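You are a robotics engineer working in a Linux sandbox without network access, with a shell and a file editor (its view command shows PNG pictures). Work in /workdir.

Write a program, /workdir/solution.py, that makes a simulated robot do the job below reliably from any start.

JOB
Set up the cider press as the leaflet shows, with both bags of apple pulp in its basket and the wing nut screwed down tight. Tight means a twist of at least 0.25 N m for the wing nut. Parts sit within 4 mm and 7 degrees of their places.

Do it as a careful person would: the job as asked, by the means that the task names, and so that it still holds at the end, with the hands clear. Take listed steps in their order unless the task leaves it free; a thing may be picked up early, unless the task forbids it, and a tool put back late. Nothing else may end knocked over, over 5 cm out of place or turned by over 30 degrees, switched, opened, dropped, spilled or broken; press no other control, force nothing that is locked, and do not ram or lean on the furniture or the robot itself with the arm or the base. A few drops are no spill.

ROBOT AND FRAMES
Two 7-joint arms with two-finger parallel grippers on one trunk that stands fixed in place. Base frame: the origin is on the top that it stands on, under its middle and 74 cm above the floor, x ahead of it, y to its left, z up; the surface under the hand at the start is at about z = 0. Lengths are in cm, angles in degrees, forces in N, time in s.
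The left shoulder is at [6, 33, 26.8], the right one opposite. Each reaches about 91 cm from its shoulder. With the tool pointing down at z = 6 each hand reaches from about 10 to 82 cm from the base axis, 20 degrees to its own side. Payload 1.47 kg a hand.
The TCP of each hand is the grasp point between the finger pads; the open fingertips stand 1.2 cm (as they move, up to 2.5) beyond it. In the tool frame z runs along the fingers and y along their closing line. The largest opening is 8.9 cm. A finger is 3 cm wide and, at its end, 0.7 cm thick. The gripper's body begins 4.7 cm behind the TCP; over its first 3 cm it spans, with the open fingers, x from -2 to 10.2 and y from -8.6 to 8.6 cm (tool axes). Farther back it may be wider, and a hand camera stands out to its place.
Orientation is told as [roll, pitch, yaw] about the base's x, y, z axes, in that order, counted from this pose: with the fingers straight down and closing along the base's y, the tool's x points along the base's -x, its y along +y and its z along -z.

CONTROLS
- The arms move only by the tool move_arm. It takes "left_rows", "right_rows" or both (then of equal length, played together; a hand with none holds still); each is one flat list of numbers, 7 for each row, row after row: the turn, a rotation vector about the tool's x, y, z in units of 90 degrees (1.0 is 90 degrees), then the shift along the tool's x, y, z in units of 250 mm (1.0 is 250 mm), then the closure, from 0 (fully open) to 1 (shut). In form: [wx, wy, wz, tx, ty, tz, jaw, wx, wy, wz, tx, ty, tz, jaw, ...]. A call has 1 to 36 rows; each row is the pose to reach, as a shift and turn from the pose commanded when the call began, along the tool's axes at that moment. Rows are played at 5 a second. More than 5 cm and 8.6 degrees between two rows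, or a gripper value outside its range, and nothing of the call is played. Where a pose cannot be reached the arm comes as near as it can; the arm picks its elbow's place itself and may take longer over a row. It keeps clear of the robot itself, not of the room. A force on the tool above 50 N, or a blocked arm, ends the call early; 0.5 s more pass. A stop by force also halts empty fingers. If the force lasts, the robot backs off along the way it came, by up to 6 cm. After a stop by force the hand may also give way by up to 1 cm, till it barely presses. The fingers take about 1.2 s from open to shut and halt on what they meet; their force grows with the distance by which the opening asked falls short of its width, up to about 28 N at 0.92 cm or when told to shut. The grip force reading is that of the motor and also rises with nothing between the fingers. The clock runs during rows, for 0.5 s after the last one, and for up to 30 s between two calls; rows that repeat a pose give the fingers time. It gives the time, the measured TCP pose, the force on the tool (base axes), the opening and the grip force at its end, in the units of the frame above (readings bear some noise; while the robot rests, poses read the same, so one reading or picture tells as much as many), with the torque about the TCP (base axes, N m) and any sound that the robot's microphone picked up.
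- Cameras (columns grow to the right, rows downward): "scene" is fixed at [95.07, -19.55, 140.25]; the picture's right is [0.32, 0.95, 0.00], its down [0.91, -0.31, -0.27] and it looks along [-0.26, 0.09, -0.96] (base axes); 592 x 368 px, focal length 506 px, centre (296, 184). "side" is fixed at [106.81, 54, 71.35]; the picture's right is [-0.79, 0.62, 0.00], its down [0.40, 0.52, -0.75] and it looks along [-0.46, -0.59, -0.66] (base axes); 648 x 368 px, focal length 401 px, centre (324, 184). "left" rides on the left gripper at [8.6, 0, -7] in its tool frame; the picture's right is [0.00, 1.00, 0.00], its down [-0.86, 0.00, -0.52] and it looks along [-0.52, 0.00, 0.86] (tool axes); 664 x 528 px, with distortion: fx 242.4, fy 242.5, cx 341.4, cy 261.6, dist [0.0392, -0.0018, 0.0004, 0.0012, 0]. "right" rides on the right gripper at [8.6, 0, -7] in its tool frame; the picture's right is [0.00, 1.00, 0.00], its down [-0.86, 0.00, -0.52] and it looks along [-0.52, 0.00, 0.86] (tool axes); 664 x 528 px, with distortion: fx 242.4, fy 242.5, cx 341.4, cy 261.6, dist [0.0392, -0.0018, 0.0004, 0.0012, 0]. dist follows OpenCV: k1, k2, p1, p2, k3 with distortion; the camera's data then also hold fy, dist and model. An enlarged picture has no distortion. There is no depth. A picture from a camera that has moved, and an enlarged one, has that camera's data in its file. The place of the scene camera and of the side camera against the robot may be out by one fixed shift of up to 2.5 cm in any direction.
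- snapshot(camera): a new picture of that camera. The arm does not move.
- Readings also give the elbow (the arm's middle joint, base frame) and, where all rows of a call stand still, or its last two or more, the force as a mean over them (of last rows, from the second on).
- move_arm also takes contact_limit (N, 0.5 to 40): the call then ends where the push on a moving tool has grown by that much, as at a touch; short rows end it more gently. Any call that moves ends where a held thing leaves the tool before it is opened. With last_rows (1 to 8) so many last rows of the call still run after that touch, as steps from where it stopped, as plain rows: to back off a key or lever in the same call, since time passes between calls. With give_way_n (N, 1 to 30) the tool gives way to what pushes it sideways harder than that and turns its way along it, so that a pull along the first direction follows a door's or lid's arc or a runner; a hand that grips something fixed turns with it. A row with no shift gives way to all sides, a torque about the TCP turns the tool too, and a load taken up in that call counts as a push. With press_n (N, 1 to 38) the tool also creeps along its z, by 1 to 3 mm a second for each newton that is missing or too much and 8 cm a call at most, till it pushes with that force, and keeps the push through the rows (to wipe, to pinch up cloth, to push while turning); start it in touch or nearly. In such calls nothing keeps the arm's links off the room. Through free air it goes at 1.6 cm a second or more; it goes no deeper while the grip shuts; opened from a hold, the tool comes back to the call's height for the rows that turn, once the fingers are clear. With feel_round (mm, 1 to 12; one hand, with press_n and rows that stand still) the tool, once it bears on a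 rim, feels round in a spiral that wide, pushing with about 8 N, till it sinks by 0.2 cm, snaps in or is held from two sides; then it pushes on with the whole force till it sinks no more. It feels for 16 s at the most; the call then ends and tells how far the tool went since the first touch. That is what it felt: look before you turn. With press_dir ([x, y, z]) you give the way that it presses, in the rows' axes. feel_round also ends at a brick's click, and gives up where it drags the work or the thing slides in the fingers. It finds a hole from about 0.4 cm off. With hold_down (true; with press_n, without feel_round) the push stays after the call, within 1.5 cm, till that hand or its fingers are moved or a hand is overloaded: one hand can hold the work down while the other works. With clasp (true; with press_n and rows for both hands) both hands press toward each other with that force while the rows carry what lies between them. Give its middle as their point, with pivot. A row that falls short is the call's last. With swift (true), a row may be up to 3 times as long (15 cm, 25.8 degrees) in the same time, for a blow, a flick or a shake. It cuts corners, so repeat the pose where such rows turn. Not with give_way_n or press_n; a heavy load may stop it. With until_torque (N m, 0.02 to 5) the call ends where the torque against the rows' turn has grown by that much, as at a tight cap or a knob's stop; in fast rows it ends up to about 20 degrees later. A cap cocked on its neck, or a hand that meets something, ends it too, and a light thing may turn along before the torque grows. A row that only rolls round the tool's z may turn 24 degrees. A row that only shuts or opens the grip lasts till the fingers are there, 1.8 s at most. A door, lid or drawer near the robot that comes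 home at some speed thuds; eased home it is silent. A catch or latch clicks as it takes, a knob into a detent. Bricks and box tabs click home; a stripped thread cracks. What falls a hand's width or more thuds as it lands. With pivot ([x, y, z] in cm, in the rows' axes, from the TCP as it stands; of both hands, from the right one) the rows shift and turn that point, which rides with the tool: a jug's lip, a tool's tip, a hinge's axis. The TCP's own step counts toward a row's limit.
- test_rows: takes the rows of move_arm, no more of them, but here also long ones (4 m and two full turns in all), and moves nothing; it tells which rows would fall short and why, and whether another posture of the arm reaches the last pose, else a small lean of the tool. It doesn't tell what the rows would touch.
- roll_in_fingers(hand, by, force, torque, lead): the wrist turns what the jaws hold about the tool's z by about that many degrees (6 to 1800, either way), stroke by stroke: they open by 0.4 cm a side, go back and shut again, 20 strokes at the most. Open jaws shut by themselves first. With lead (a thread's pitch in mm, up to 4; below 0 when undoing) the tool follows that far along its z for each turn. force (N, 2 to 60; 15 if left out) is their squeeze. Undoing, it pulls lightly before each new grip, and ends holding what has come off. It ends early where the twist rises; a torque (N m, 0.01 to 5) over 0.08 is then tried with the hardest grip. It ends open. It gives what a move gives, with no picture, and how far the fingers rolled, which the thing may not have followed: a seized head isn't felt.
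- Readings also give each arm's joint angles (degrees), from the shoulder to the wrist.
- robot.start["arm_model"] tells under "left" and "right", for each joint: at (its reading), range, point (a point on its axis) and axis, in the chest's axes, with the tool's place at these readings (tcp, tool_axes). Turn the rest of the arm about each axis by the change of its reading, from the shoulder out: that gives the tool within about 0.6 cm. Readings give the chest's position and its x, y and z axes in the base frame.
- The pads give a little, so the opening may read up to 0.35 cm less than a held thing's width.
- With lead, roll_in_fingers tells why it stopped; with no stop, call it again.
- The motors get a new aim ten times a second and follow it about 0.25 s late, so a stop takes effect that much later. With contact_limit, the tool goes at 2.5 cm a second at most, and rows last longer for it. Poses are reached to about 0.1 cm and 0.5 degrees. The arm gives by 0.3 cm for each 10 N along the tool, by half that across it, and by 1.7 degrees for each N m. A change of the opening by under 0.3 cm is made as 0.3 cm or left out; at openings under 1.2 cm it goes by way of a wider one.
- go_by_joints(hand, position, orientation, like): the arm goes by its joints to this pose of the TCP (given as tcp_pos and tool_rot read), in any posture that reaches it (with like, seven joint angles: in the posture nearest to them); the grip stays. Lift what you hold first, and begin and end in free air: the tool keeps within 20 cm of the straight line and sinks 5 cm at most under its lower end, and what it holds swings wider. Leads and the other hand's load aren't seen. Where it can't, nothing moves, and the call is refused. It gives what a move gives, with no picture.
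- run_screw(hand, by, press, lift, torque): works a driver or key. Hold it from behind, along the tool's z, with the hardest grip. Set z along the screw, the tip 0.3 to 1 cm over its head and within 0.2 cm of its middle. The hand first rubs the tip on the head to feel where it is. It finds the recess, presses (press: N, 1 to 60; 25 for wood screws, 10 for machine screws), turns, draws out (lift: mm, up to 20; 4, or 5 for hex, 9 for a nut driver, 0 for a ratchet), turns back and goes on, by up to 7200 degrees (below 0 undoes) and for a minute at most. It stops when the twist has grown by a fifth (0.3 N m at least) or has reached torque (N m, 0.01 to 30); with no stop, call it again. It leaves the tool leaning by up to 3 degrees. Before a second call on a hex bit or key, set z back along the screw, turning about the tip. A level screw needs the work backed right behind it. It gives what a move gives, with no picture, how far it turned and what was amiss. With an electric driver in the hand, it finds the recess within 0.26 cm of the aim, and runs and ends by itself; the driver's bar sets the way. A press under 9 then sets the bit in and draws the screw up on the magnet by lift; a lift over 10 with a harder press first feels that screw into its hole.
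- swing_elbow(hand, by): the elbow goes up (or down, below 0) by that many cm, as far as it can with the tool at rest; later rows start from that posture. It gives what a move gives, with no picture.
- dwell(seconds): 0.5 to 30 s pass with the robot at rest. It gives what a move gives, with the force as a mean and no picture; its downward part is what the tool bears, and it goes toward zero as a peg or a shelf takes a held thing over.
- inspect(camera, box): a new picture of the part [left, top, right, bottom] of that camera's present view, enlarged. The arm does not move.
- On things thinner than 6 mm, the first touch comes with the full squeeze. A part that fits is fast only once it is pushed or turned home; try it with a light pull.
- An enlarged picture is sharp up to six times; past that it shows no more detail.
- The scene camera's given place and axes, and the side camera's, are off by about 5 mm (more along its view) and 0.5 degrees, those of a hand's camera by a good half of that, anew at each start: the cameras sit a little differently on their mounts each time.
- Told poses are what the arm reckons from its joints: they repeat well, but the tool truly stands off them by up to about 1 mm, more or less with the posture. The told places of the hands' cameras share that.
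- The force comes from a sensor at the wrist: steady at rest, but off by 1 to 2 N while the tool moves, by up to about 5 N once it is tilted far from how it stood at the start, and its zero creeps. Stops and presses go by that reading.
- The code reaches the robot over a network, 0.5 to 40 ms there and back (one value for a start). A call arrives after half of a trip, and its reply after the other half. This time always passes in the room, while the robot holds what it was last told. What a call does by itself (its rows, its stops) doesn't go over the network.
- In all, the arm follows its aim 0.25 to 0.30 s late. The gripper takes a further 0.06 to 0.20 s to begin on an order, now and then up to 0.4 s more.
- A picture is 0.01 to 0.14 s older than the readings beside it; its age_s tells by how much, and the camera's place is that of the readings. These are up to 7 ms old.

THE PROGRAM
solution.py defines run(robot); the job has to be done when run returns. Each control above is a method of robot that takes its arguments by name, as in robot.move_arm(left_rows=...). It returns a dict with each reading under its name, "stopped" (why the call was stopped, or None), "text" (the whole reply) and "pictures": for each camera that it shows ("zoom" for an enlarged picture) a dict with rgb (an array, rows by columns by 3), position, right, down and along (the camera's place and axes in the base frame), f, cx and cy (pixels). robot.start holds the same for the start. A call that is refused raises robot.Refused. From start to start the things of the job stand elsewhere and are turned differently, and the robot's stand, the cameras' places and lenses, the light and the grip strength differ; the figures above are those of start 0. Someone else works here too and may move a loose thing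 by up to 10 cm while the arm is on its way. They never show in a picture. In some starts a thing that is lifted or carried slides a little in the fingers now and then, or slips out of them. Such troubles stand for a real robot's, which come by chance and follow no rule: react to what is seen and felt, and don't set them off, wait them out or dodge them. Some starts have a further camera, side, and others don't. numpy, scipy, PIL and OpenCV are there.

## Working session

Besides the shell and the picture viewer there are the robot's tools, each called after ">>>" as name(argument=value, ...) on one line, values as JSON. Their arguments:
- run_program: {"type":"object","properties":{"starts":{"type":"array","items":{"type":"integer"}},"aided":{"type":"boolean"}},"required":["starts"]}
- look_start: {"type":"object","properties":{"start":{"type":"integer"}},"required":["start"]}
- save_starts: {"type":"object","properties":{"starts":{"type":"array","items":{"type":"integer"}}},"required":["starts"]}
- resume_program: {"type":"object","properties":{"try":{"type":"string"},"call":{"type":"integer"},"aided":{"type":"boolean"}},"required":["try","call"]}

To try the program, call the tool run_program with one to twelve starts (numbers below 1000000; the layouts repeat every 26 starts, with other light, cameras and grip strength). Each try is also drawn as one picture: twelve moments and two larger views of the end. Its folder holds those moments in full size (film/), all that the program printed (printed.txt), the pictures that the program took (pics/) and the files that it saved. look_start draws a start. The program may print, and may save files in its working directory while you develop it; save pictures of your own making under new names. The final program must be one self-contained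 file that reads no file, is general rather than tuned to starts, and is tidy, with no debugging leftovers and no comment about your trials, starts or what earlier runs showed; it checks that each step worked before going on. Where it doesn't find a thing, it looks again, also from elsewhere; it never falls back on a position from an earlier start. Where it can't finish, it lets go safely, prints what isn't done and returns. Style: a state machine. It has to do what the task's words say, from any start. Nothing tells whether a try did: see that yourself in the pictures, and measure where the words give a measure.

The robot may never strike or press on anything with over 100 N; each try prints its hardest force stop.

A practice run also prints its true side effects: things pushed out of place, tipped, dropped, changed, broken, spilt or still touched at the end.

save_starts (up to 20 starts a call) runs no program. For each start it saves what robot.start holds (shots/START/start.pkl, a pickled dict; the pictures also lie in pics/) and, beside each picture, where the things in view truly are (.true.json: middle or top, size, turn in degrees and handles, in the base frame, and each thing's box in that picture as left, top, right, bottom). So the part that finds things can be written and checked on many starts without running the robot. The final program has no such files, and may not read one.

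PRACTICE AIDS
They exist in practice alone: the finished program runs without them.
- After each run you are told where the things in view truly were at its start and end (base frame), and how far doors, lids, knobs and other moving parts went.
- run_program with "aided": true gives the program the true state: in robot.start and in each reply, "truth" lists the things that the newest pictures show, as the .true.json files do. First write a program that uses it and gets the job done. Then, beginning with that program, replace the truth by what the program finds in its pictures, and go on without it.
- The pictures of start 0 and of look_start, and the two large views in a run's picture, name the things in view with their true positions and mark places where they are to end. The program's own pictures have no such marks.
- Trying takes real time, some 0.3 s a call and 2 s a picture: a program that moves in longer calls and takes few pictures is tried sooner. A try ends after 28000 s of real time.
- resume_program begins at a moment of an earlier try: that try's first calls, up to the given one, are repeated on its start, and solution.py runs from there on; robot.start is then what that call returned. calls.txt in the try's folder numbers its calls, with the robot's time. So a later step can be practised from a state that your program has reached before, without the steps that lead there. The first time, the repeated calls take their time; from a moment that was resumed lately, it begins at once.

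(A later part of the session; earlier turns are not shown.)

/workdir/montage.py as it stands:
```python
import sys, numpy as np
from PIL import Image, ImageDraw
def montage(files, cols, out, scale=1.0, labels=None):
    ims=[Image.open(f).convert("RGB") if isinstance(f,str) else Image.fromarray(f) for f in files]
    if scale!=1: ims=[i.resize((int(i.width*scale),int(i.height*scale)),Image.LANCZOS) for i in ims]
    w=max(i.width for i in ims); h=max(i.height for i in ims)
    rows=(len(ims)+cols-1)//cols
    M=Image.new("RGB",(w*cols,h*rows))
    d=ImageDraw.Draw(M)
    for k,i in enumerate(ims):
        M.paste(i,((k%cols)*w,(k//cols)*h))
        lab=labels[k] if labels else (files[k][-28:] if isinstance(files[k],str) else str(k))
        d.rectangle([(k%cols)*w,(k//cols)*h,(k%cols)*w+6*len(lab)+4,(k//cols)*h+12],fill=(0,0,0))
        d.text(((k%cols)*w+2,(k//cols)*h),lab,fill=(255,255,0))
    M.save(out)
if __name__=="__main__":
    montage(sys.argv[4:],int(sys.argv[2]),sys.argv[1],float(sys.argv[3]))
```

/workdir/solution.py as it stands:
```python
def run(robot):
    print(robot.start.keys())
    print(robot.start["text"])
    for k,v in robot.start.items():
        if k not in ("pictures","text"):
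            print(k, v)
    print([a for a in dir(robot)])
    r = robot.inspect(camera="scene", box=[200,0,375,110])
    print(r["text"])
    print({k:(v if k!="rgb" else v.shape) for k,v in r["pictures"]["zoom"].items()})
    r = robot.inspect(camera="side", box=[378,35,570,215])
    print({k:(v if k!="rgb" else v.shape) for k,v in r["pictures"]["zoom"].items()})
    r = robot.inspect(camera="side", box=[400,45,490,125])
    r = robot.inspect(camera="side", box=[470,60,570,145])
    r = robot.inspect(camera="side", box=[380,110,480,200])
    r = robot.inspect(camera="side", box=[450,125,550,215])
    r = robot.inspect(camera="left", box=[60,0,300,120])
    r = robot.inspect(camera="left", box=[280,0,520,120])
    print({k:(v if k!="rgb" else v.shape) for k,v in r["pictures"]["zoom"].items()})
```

View /workdir/v/m.png

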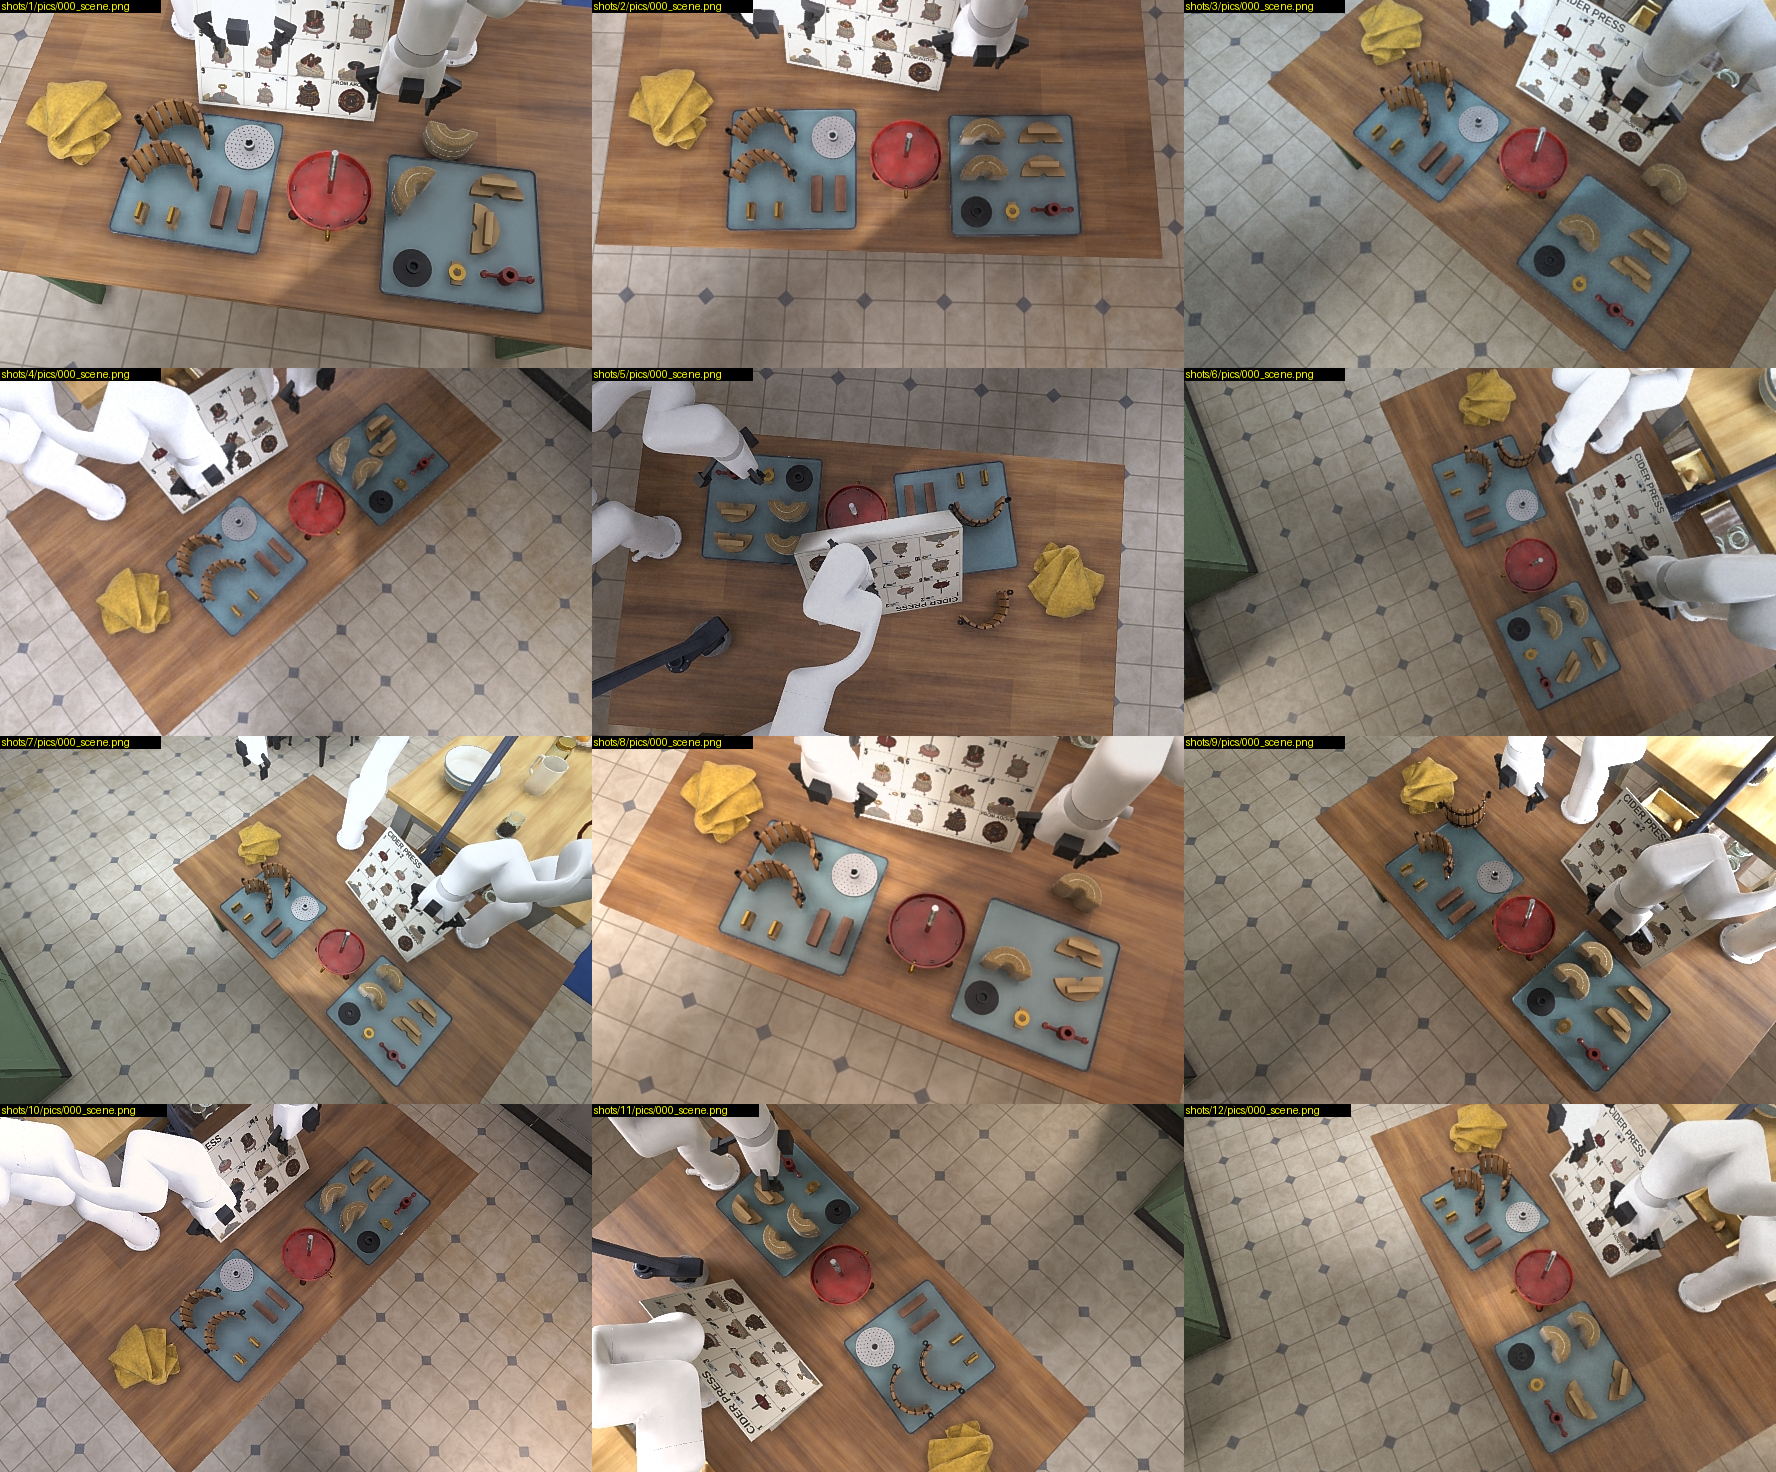

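```bash
cd /workdir; python3 montage.py v/m.png 2 1.3 shots/5/pics/000_{scene,side,left,right}.png;  python3 montage.py v/m2.png 2 1.3 shots/11/pics/000_{scene,side,left,right}.png; python3 - <<'EOF'
import json
for i in (5,11):
  seen={}
  for c in ("scene","side","left","right"):
    for x in json.load(open(f"shots/{i}/pics/000_{c}.true.json"))["things"]:
        seen[(x['name'],tuple(x['centre']))]=x
  for x in seen.values(): print({k:v for k,v in x.items() if k!='box'})
  print()
EOF
```

```text
{'name': 'press pan', 'centre': [54.0, 0.4, 11.1], 'size': [18.2, 20.6, 22.6], 'yaw': 137.0, 'tilt': 0, 'foot_top_z': [-0.2, 22.4]}
{'name': 'drain plate', 'centre': [62.5, -21.3, 1.6], 'size': [11.7, 11.7, 2.4], 'yaw': 147.0, 'tilt': 0, 'foot_top_z': [0.4, 2.8]}
{'name': 'basket half', 'centre': [64.1, -45.0, 5.0], 'size': [17.5, 6.8, 10.0], 'yaw': 171.0, 'tilt': 0, 'foot_top_z': [0.0, 10.0]}
{'name': 'lock staple', 'centre': [89.9, -15.0, 2.7], 'size': [0.8, 3.6, 4.2], 'yaw': 147.0, 'tilt': 0, 'foot_top_z': [0.6, 4.8]}
{'name': 'apple pulp bag', 'centre': [33.0, 6.7, 3.9], 'size': [11.2, 5.3, 7.0], 'yaw': 133.0, 'tilt': 0, 'foot_top_z': [0.4, 7.4]}
{'name': 'half-moon plate', 'centre': [21.3, 17.7, 1.8], 'size': [11.5, 5.6, 2.8], 'yaw': 136.0, 'tilt': 0, 'foot_top_z': [0.4, 3.2]}
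{'name': 'press block', 'centre': [73.7, -9.5, 1.7], 'size': [2.6, 9.2, 2.6], 'yaw': 147.0, 'tilt': 0, 'foot_top_z': [0.4, 3.0]}
{'name': 'basket half', 'centre': [80.9, -21.9, 5.4], 'size': [17.5, 6.8, 10.0], 'yaw': 147.0, 'tilt': 0, 'foot_top_z': [0.4, 10.4]}
{'name': 'lock staple', 'centre': [84.0, -11.2, 2.7], 'size': [0.8, 3.6, 4.2], 'yaw': 147.0, 'tilt': 0, 'foot_top_z': [0.6, 4.8]}
{'name': 'apple pulp bag', 'centre': [39.8, 13.6, 3.9], 'size': [11.2, 5.3, 7.0], 'yaw': 136.0, 'tilt': 0, 'foot_top_z': [0.4, 7.4]}
{'name': 'half-moon plate', 'centre': [27.6, 24.1, 1.8], 'size': [11.5, 5.6, 2.8], 'yaw': 136.0, 'tilt': 0, 'foot_top_z': [0.4, 3.2]}
{'name': 'press block', 'centre': [68.7, -6.2, 1.7], 'size': [2.6, 9.2, 2.6], 'yaw': 147.0, 'tilt': 0, 'foot_top_z': [0.4, 3.0]}
{'name': 'thrust plate', 'centre': [48.4, 20.2, 1.4], 'size': [8.0, 8.0, 2.0], 'yaw': 136.0, 'tilt': 0, 'foot_top_z': [0.4, 2.4]}
{'name': 'brass washer', 'centre': [41.9, 26.5, 1.4], 'size': [3.4, 3.4, 0.4], 'yaw': 136.0, 'tilt': 0, 'foot_top_z': [1.2, 1.6]}
{'name': 'wing nut', 'centre': [34.6, 33.3, 2.0], 'size': [10.8, 3.2, 3.2], 'yaw': 136.0, 'tilt': 0, 'foot_top_z': [0.4, 3.6]}
{'name': 'press leaflet', 'centre': [48.7, -18.6, 10.1], 'size': [42.0, 19.3, 26.5], 'yaw': 149.0, 'tilt': 112, 'foot_top_z': [-3.8, 23.9]}

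{'name': 'press pan', 'centre': [46.3, -0.4, 11.1], 'size': [18.2, 20.6, 22.6], 'yaw': 135.0, 'tilt': 0, 'foot_top_z': [-0.2, 22.4]}
{'name': 'drain plate', 'centre': [55.9, -21.2, 1.6], 'size': [11.7, 11.7, 2.4], 'yaw': 128.0, 'tilt': 0, 'foot_top_z': [0.4, 2.8]}
{'name': 'basket half', 'centre': [64.7, -34.3, 5.4], 'size': [17.5, 6.8, 10.0], 'yaw': 128.0, 'tilt': 0, 'foot_top_z': [0.4, 10.4]}
{'name': 'lock staple', 'centre': [83.8, -24.4, 2.7], 'size': [0.8, 3.6, 4.2], 'yaw': 128.0, 'tilt': 0, 'foot_top_z': [0.6, 4.8]}
{'name': 'apple pulp bag', 'centre': [26.6, 8.2, 3.9], 'size': [11.2, 5.3, 7.0], 'yaw': 135.0, 'tilt': 0, 'foot_top_z': [0.4, 7.4]}
{'name': 'half-moon plate', 'centre': [14.9, 19.1, 1.8], 'size': [11.5, 5.6, 2.8], 'yaw': 135.0, 'tilt': 0, 'foot_top_z': [0.4, 3.2]}
{'name': 'press block', 'centre': [70.5, -13.9, 1.7], 'size': [2.6, 9.2, 2.6], 'yaw': 128.0, 'tilt': 0, 'foot_top_z': [0.4, 3.0]}
{'name': 'basket half', 'centre': [73.0, -27.9, 5.4], 'size': [17.5, 6.8, 10.0], 'yaw': 128.0, 'tilt': 0, 'foot_top_z': [0.4, 10.4]}
{'name': 'lock staple', 'centre': [79.6, -18.8, 2.7], 'size': [0.8, 3.6, 4.2], 'yaw': 128.0, 'tilt': 0, 'foot_top_z': [0.6, 4.8]}
{'name': 'apple pulp bag', 'centre': [33.3, 14.9, 3.9], 'size': [11.2, 5.3, 7.0], 'yaw': 135.0, 'tilt': 0, 'foot_top_z': [0.4, 7.4]}
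{'name': 'half-moon plate', 'centre': [21.2, 25.5, 1.8], 'size': [11.5, 5.6, 2.8], 'yaw': 135.0, 'tilt': 0, 'foot_top_z': [0.4, 3.2]}
{'name': 'press block', 'centre': [66.8, -9.1, 1.7], 'size': [2.6, 9.2, 2.6], 'yaw': 128.0, 'tilt': 0, 'foot_top_z': [0.4, 3.0]}
{'name': 'thrust plate', 'centre': [43.7, 20.1, 1.4], 'size': [8.0, 8.0, 2.0], 'yaw': 100.0, 'tilt': 0, 'foot_top_z': [0.4, 2.4]}
{'name': 'brass washer', 'centre': [35.6, 27.8, 1.4], 'size': [3.4, 3.4, 0.4], 'yaw': 135.0, 'tilt': 0, 'foot_top_z': [1.2, 1.6]}
{'name': 'wing nut', 'centre': [28.3, 34.7, 2.0], 'size': [10.8, 3.2, 3.2], 'yaw': 135.0, 'tilt': 0, 'foot_top_z': [0.4, 3.6]}
{'name': 'pulp tray', 'centre': [28.0, 21.5, 0.6], 'size': [33.0, 32.0, 1.2], 'yaw': 135.0, 'tilt': 0, 'foot_top_z': [0.0, 1.2]}
```

View /workdir/v/m.png

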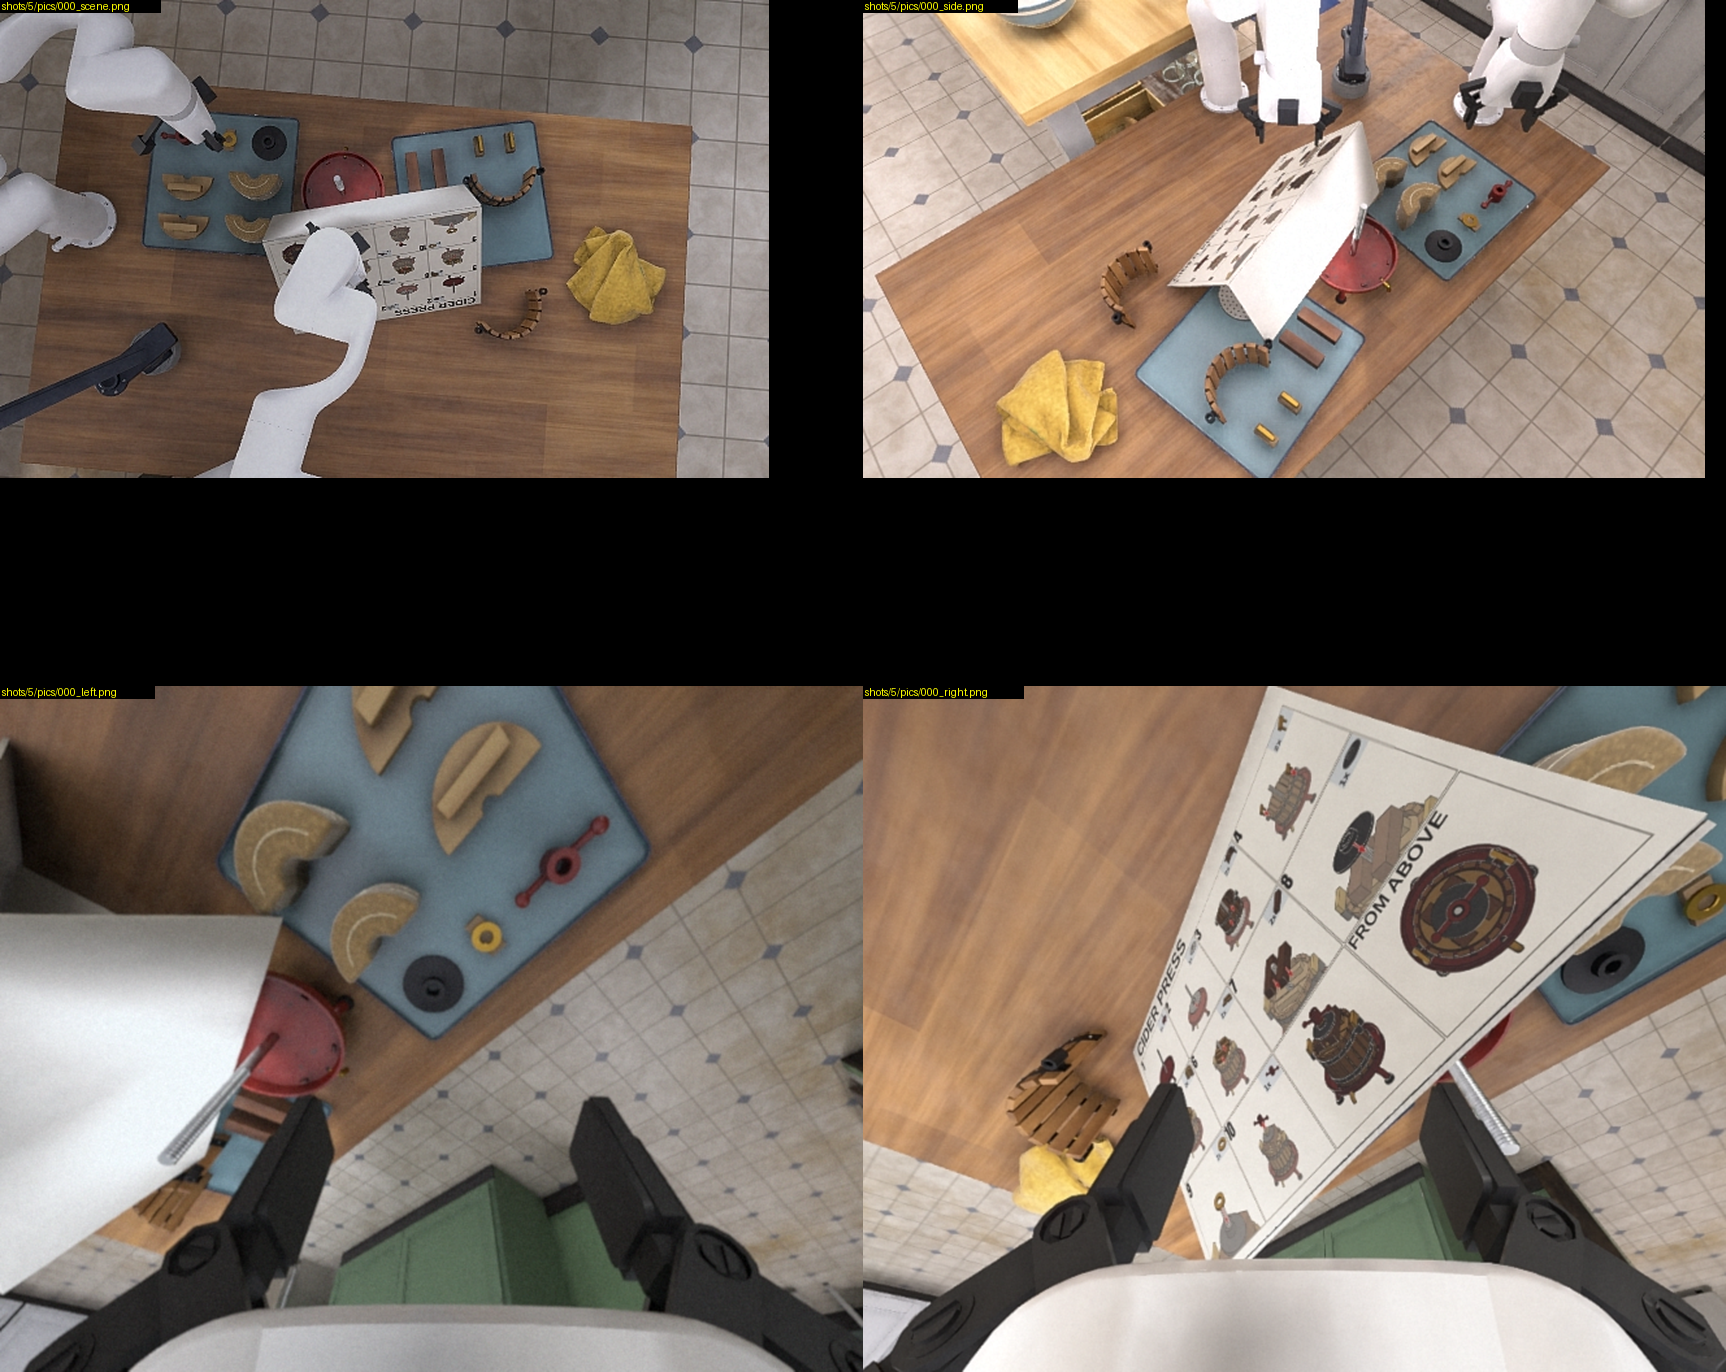

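View /workdir/v/m2.png

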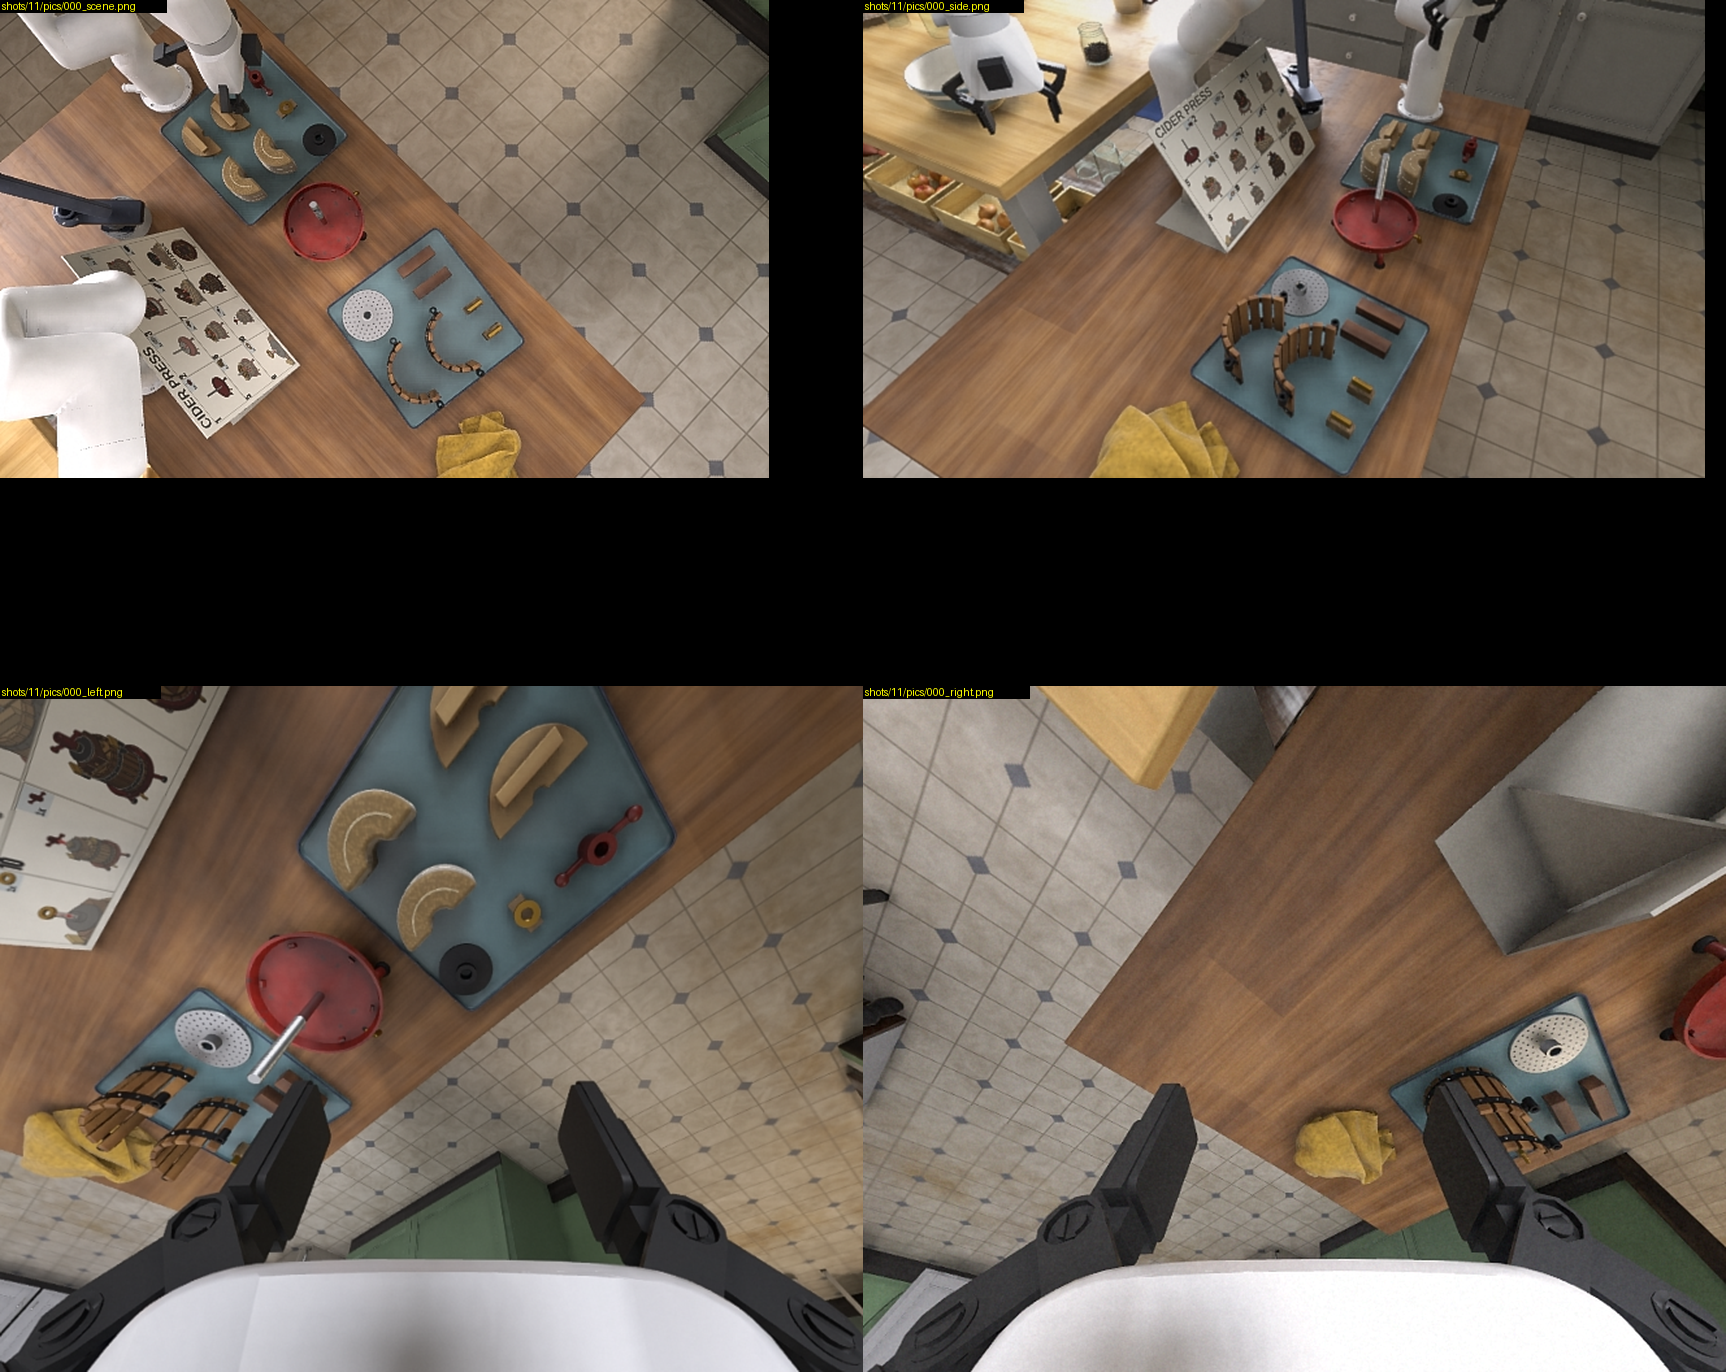

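```bash
mkdir -p /workdir/dev; cd /workdir; cat > dev/lib0.py <<'EOF'
import math, time, pickle
import numpy as np, cv2
from scipy.spatial.transform import Rotation as Rot
R0 = np.diag([-1.0, 1.0, -1.0])
def rpy(r,p,y): return Rot.from_euler("xyz",[r,p,y],degrees=True).as_matrix()@R0
def down(y): return rpy(0,0,y)
def to_rpy(R): return Rot.from_matrix(R@R0).as_euler("xyz",degrees=True)
class Arm:
    def __init__(s, robot, name):
        s.robot, s.name = robot, name
        s.read(robot.start); s.sync(); s.jaw = max(0,1-s.width/8.88) if s.width<8.7 else 0
    def read(s, r):
        n=s.name; s.r=r
        s.p=np.array(r[n+"_tcp_pos"],float); s.R=rpy(*r[n+"_tool_rot"])
        s.F=np.array(r[n+"_wrist_force"]); s.T=np.array(r[n+"_wrist_torque"]); s.width=r[n+"_gripper_width"]; s.q=np.array(r[n+"_joint angles"])
    def sync(s): s.cp, s.cR = s.p.copy(), s.R.copy()
    def rows(s, poses):
        out=[]
        for p,R,j in poses:
            out+=list(Rot.from_matrix(s.cR.T@R).as_rotvec()/(math.pi/2))+list(s.cR.T@(p-s.cp)/25)+[j]
        return [float(v) for v in out]
    def play(s, poses, **kw):
        r=s.robot.move_arm(**{s.name+"_rows":s.rows(poses)},**kw)
        s.read(r); s.jaw=poses[-1][2]
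        if r["stopped"] or kw.get("press_n") or kw.get("give_way_n"): s.sync()
        else: s.cp,s.cR=poses[-1][0].copy(),poses[-1][1].copy()
        return r
    def go(s,p=None,R=None,jaw=None,step=4.0,turn=8.0,hold=0,**kw):
        p=s.cp if p is None else np.array(p,float); R=s.cR if R is None else R; jaw=s.jaw if jaw is None else jaw
        p0,Ra=s.cp.copy(),s.cR.copy()
        rv=Rot.from_matrix(Ra.T@R).as_rotvec()
        n=max(1,int(math.ceil(max(np.linalg.norm(p-p0)/step,math.degrees(np.linalg.norm(rv))/turn))))
        poses=[(p0+(p-p0)*k/n,Ra@Rot.from_rotvec(rv*k/n).as_matrix(),jaw) for k in range(1,n+1)]
        poses+=[poses[-1]]*hold
        for i in range(0,len(poses),36):
            r=s.play(poses[i:i+36],**kw)
            if r["stopped"]: break
        return r
    def show(s,tag=""):
        print(tag,s.name,"p",s.p.round(2),"rot",to_rpy(s.R).round(1),"F",s.F,"T",s.T,"w",s.width,"q",s.q.round(0),"stop",s.r["stopped"])
def project(cam,P):
    P=np.atleast_2d(P)-cam["position"]
    x,y,z=P@cam["right"],P@cam["down"],P@cam["along"]
    x=x/z;y=y/z
    if "dist" in cam:
        k1,k2,p1,p2,k3=cam["dist"]; r2=x*x+y*y; g=1+k1*r2+k2*r2*r2+k3*r2**3
        x,y=x*g+2*p1*x*y+p2*(r2+2*x*x),y*g+p1*(r2+2*y*y)+2*p2*x*y
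    return np.c_[cam["f"]*x+cam["cx"],cam.get("fy",cam["f"])*y+cam["cy"]]
def zoom_on(robot,name,cam,P,rad):
    uv=project(cam,np.array(P,float))[0]; d=np.dot(np.array(P)-cam["position"],cam["along"]); r=rad*cam["f"]/d
    H,W=cam["rgb"].shape[:2]
    box=[max(0,uv[0]-r),max(0,uv[1]-r*H/W),min(W,uv[0]+r),min(H,uv[1]+r*H/W)]
    return robot.inspect(camera=name,box=[int(round(b)) for b in box])["pictures"]["zoom"]
def things(r,name): return [t for t in r["truth"] if t["name"]==name]
EOF
cat > dev/e1.py <<'EOF'
def run(robot):
    L,Rr=Arm(robot,"left"),Arm(robot,"right")
    t0=time.time()
    r=L.go([42,45,40]); L.show(); print(r["text"]); print(r["pictures"].keys(), time.time()-t0)
    r=Rr.go([40,-40,40]); Rr.show()
    cam=robot.snapshot(camera="scene")["pictures"]["scene"]
    lf=things(robot.start,"press leaflet")[0]; c=np.array(lf["centre"]); print(lf)
    ex=np.array([math.cos(math.radians(lf["yaw"])),math.sin(math.radians(lf["yaw"])),0]); 
    n=np.array([ex[1],-ex[0],0]); up=-n*19.3+np.array([0,0,26.5]); up/=np.linalg.norm(up)
    zoom_on(robot,"scene",cam,c,30)
    for j in (1,0,-1):
        for i in (-1,1):
            zoom_on(robot,"scene",cam,c+ex*10*i+up*(j*9.3-1.5),11)
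EOF
cat dev/lib0.py dev/e1.py > solution.py
```

```text
(no output)
```

>>> run_program(starts=[1], aided=true)

```text
start 1: the program ran to its end; ended at 6 s after 10 calls; force stops 0; side effects: none; picture: runs/003_start1/film.png
truly, at the start (base frame, cm): press pan middle [52.0, 6.6, 11.1], turned 94.0 degrees; drain plate middle [41.2, -12.8, 1.6], turned 88.0 degrees; basket half middle [39.7, -28.4, 5.4], turned 88.0 degrees; lock staple middle [60.8, -33.0, 2.7], turned 88.0 degrees; apple pulp bag middle [36.0, 31.7, 3.5], turned -99.0 degrees; half-moon plate middle [44.1, 43.0, 1.8], turned 90.0 degrees; press block middle [57.1, -16.3, 1.7], turned 88.0 degrees; basket half middle [50.2, -28.8, 5.4], turned 88.0 degrees; lock staple middle [61.0, -26.0, 2.7], turned 88.0 degrees; apple pulp bag middle [48.1, 23.3, 3.9], turned 145.0 degrees; half-moon plate middle [54.8, 40.5, 1.8], turned -5.0 degrees; press block middle [57.3, -10.3, 1.7], turned 88.0 degrees; thrust plate middle [64.8, 25.5, 1.4], turned 90.0 degrees; brass washer middle [64.8, 34.5, 1.4], turned 90.0 degrees; wing nut middle [64.5, 44.5, 2.0], turned 90.0 degrees; press leaflet middle [21.2, -6.0, 13.3], turned 91.0 degrees
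truly, at the end (base frame, cm): press pan middle [52.0, 6.6, 11.1], turned 94.0 degrees; drain plate middle [41.2, -12.8, 1.6], turned 88.0 degrees; basket half middle [39.7, -28.4, 5.4], turned 88.0 degrees; lock staple middle [60.8, -33.0, 2.7], turned 88.0 degrees; apple pulp bag middle [36.0, 31.7, 3.5], turned -99.0 degrees; half-moon plate middle [44.1, 43.0, 1.8], turned 90.0 degrees; press block middle [57.1, -16.3, 1.7], turned 88.0 degrees; basket half middle [50.2, -28.8, 5.4], turned 88.0 degrees; lock staple middle [61.0, -26.0, 2.7], turned 88.0 degrees; apple pulp bag middle [48.1, 23.3, 3.9], turned 145.0 degrees; half-moon plate middle [54.8, 40.5, 1.8], turned -5.0 degrees; press block middle [57.3, -10.3, 1.7], turned 88.0 degrees; thrust plate middle [64.8, 25.5, 1.4], turned 90.0 degrees; brass washer middle [64.8, 34.5, 1.4], turned 90.0 degrees; wing nut middle [64.5, 44.5, 2.0], turned 90.0 degrees; yellow t-shirt middle [39.0, -55.2, 2.2], its own corners (two of the hem, then the upper outer ends) [[36.6, -50.2, 0.3], [39.6, -55.6, 0.2], [32.8, -58.4, 0.1], [50.5, -50.8, 0.2]], the middle of its top edge [42.5, -59.7, 0.2], 22% lying open
 left p [42.02 44.87 40.03] rot [ 0.1 -0.1  0. ] F [0.1 0.1 0. ] T [0.   0.02 0.  ] w 8.87 q [  65.  -42.  -52.  104.  -32.  102. -166.] stop None
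time_s: 3.0
left_tcp_pos: [42.02, 44.87, 40.03]
left_tool_rot: [0.1, -0.1, 0.0]
left_wrist_force: [0.1, 0.1, 0.0]
left_wrist_torque: [0.0, 0.02, 0.0]
left_gripper_width: 8.87
left_grip_force: 0.1
left_joint angles: [64.8, -41.5, -51.7, 104.1, -32.3, 102.4, -166.5]
left_elbow: [2.5, 50.1, 50.91]
right_tcp_pos: [37.63, -10.92, 30.92]
right_tool_rot: [0.0, 0.0, -0.1]
right_wrist_force: [0.0, -0.1, -0.1]
right_wrist_torque: [0.02, 0.0, 0.0]
right_gripper_width: 8.87
right_grip_force: 0.0
right_joint angles: [47.0, -18.4, -10.3, 121.9, -3.3, 76.3, -141.9]
right_elbow: [3.7, -36.79, 56.21]
left joints allow a turn about the tool's z of: [40.0, -360.0]
chest position: [0.01, -0.0, 26.8]
chest axes: [[1.0, 0.0, 0.0], [0.0, 1.0, 0.0], [0.0, 0.0, 1.0]]
dict_keys([]) 1.8837952613830566
 right p [ 40.   -39.83  40.02] rot [ 0.   0.  -0.1] F [-0.1  0.2  0.2] T [-0.02 -0.01 -0.01] w 8.87 q [  40.  -32.  -35.  111.  -18.   96. -172.] stop None
{'name': 'press leaflet', 'centre': [21.2, -6.0, 13.3], 'size': [42.0, 19.3, 26.5], 'yaw': 91.0, 'tilt': 0, 'foot_top_z': [0.0, 26.5]}
```

```bash
cd /workdir; ls runs/003_start1/pics/*.png; python3 montage.py v/m.png 2 1.6 runs/003_start1/pics/*zoom.png
```

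```text
runs/003_start1/pics/000_left.png
runs/003_start1/pics/000_right.png
runs/003_start1/pics/000_scene.png
runs/003_start1/pics/000_side.png
runs/003_start1/pics/004_scene.png
runs/003_start1/pics/005_zoom.png
runs/003_start1/pics/006_zoom.png
runs/003_start1/pics/007_zoom.png
runs/003_start1/pics/008_zoom.png
runs/003_start1/pics/009_zoom.png
runs/003_start1/pics/010_zoom.png
runs/003_start1/pics/011_zoom.png
```

View /workdir/v/m.png

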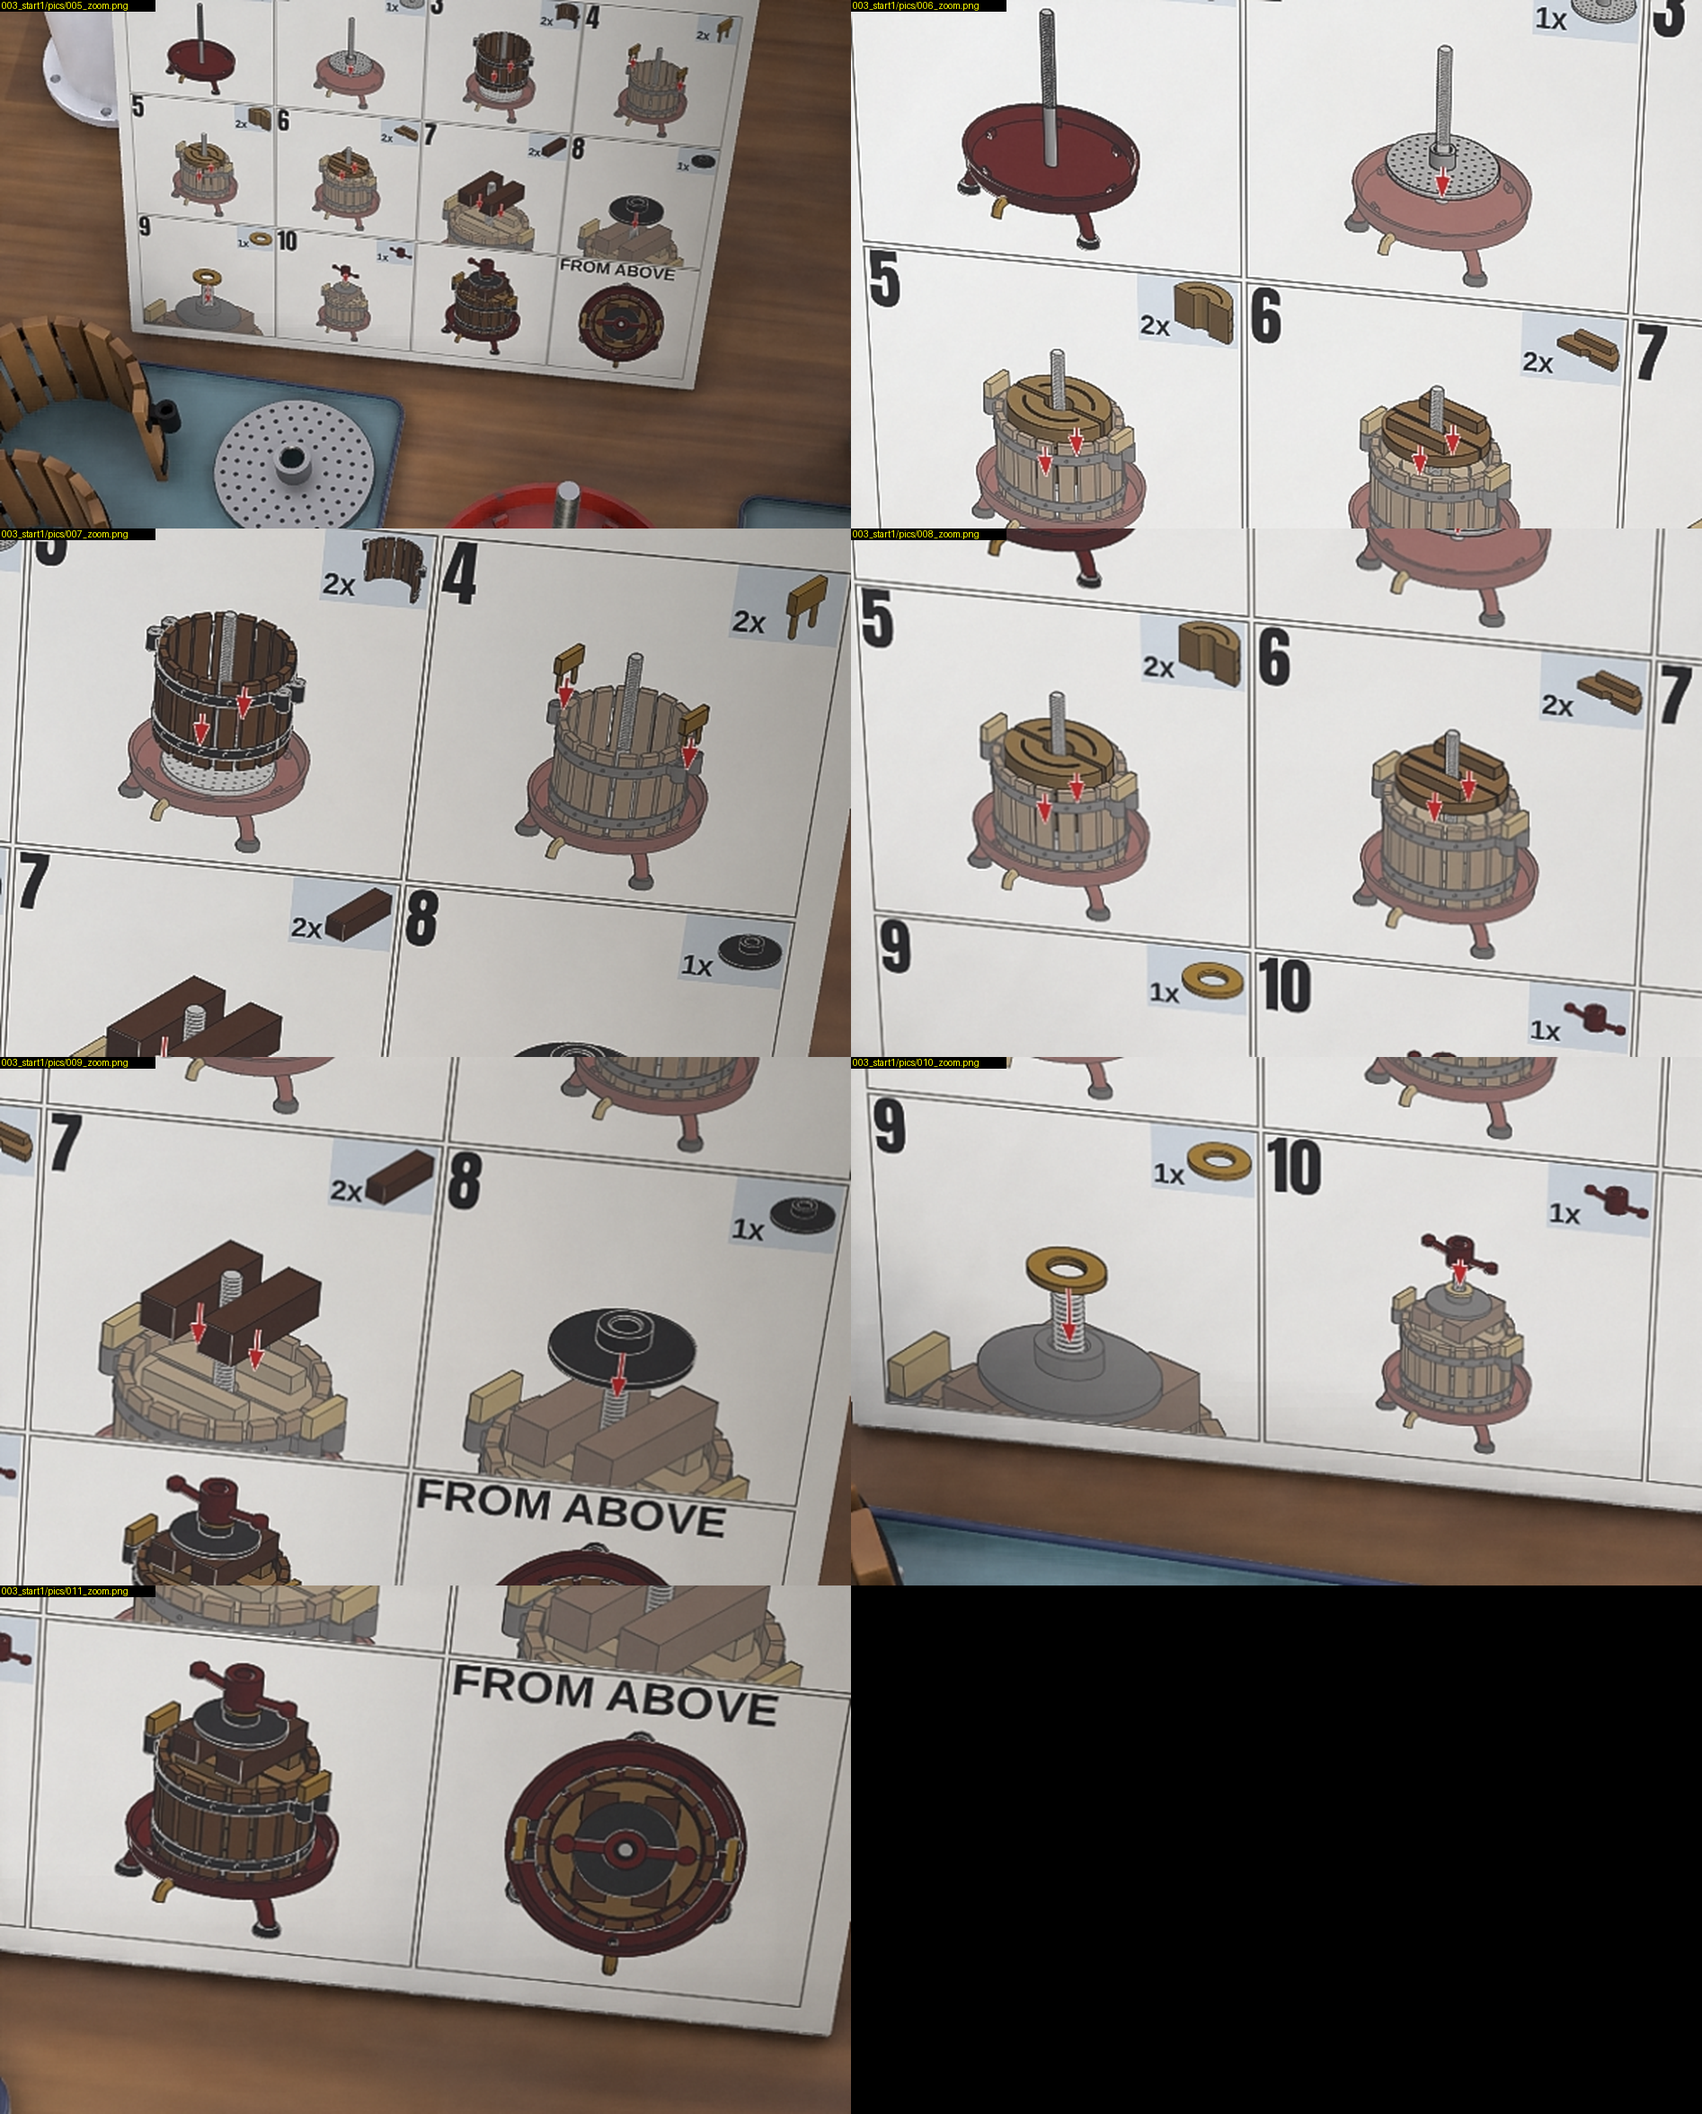

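```bash
cd /workdir; cat > dev/e2.py <<'EOF'
def run(robot):
    L,Rr=Arm(robot,"left"),Arm(robot,"right")
    S=robot.start
    log=[]
    def shot(A,items):
        r=robot.snapshot(camera=A.name); cam=r["pictures"][A.name]
        log.append(("full",A.name,cam,r["truth"]))
        for n,k,rad in items:
            t=things(S,n)[k]; c=np.array(t["centre"])
            if n=="press pan": c[2]=5
            z=zoom_on(robot,A.name,cam,c,rad); log.append((n,k,z,t))
    A=Rr
    A.go([52,-35,26]); A.show(); shot(A,[("basket half",0,11),("basket half",1,11),("drain plate",0,8),("lock staple",0,4),("press block",0,7)])
    A.go([68,-33,16]); A.show(); shot(A,[("basket half",1,11),("lock staple",0,4),("press block",0,7)])
    A.go([55,-50,14],down(40)); A.show(); shot(A,[("basket half",1,11),("lock staple",0,4)])
    A.go([45,-45,30],down(0))
    A=L
    A.go([45,25,30]); 
    A.go([56,28,20]); A.show(); shot(A,[("apple pulp bag",0,8),("apple pulp bag",1,8),("half-moon plate",0,8),("half-moon plate",1,8),("thrust plate",0,6),("brass washer",0,4),("wing nut",0,7)])
    A.go([72,29,14]); A.show(); shot(A,[("apple pulp bag",1,8),("half-moon plate",1,8),("thrust plate",0,6),("brass washer",0,4),("wing nut",0,7)])
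    A.go([62,20,28]); A.go([62,2,28]); A.show(); shot(A,[("press pan",0,12)])
    A.go([46,12,28],down(-30)); A.show(); shot(A,[("press pan",0,14)])
    cam=S["pictures"]["side"]
    for n,k,rad in [("press pan",0,22),("basket half",1,14),("lock staple",1,7),("brass washer",0,7),("wing nut",0,8),("half-moon plate",1,9),("apple pulp bag",1,9)]:
        t=things(S,n)[k]; log.append((n,k,zoom_on(robot,"side",cam,t["centre"],rad),t))
    pickle.dump(log,open("views.pkl","wb"))
EOF
cat dev/lib0.py dev/e2.py > solution.py
```

```text
(no output)
```

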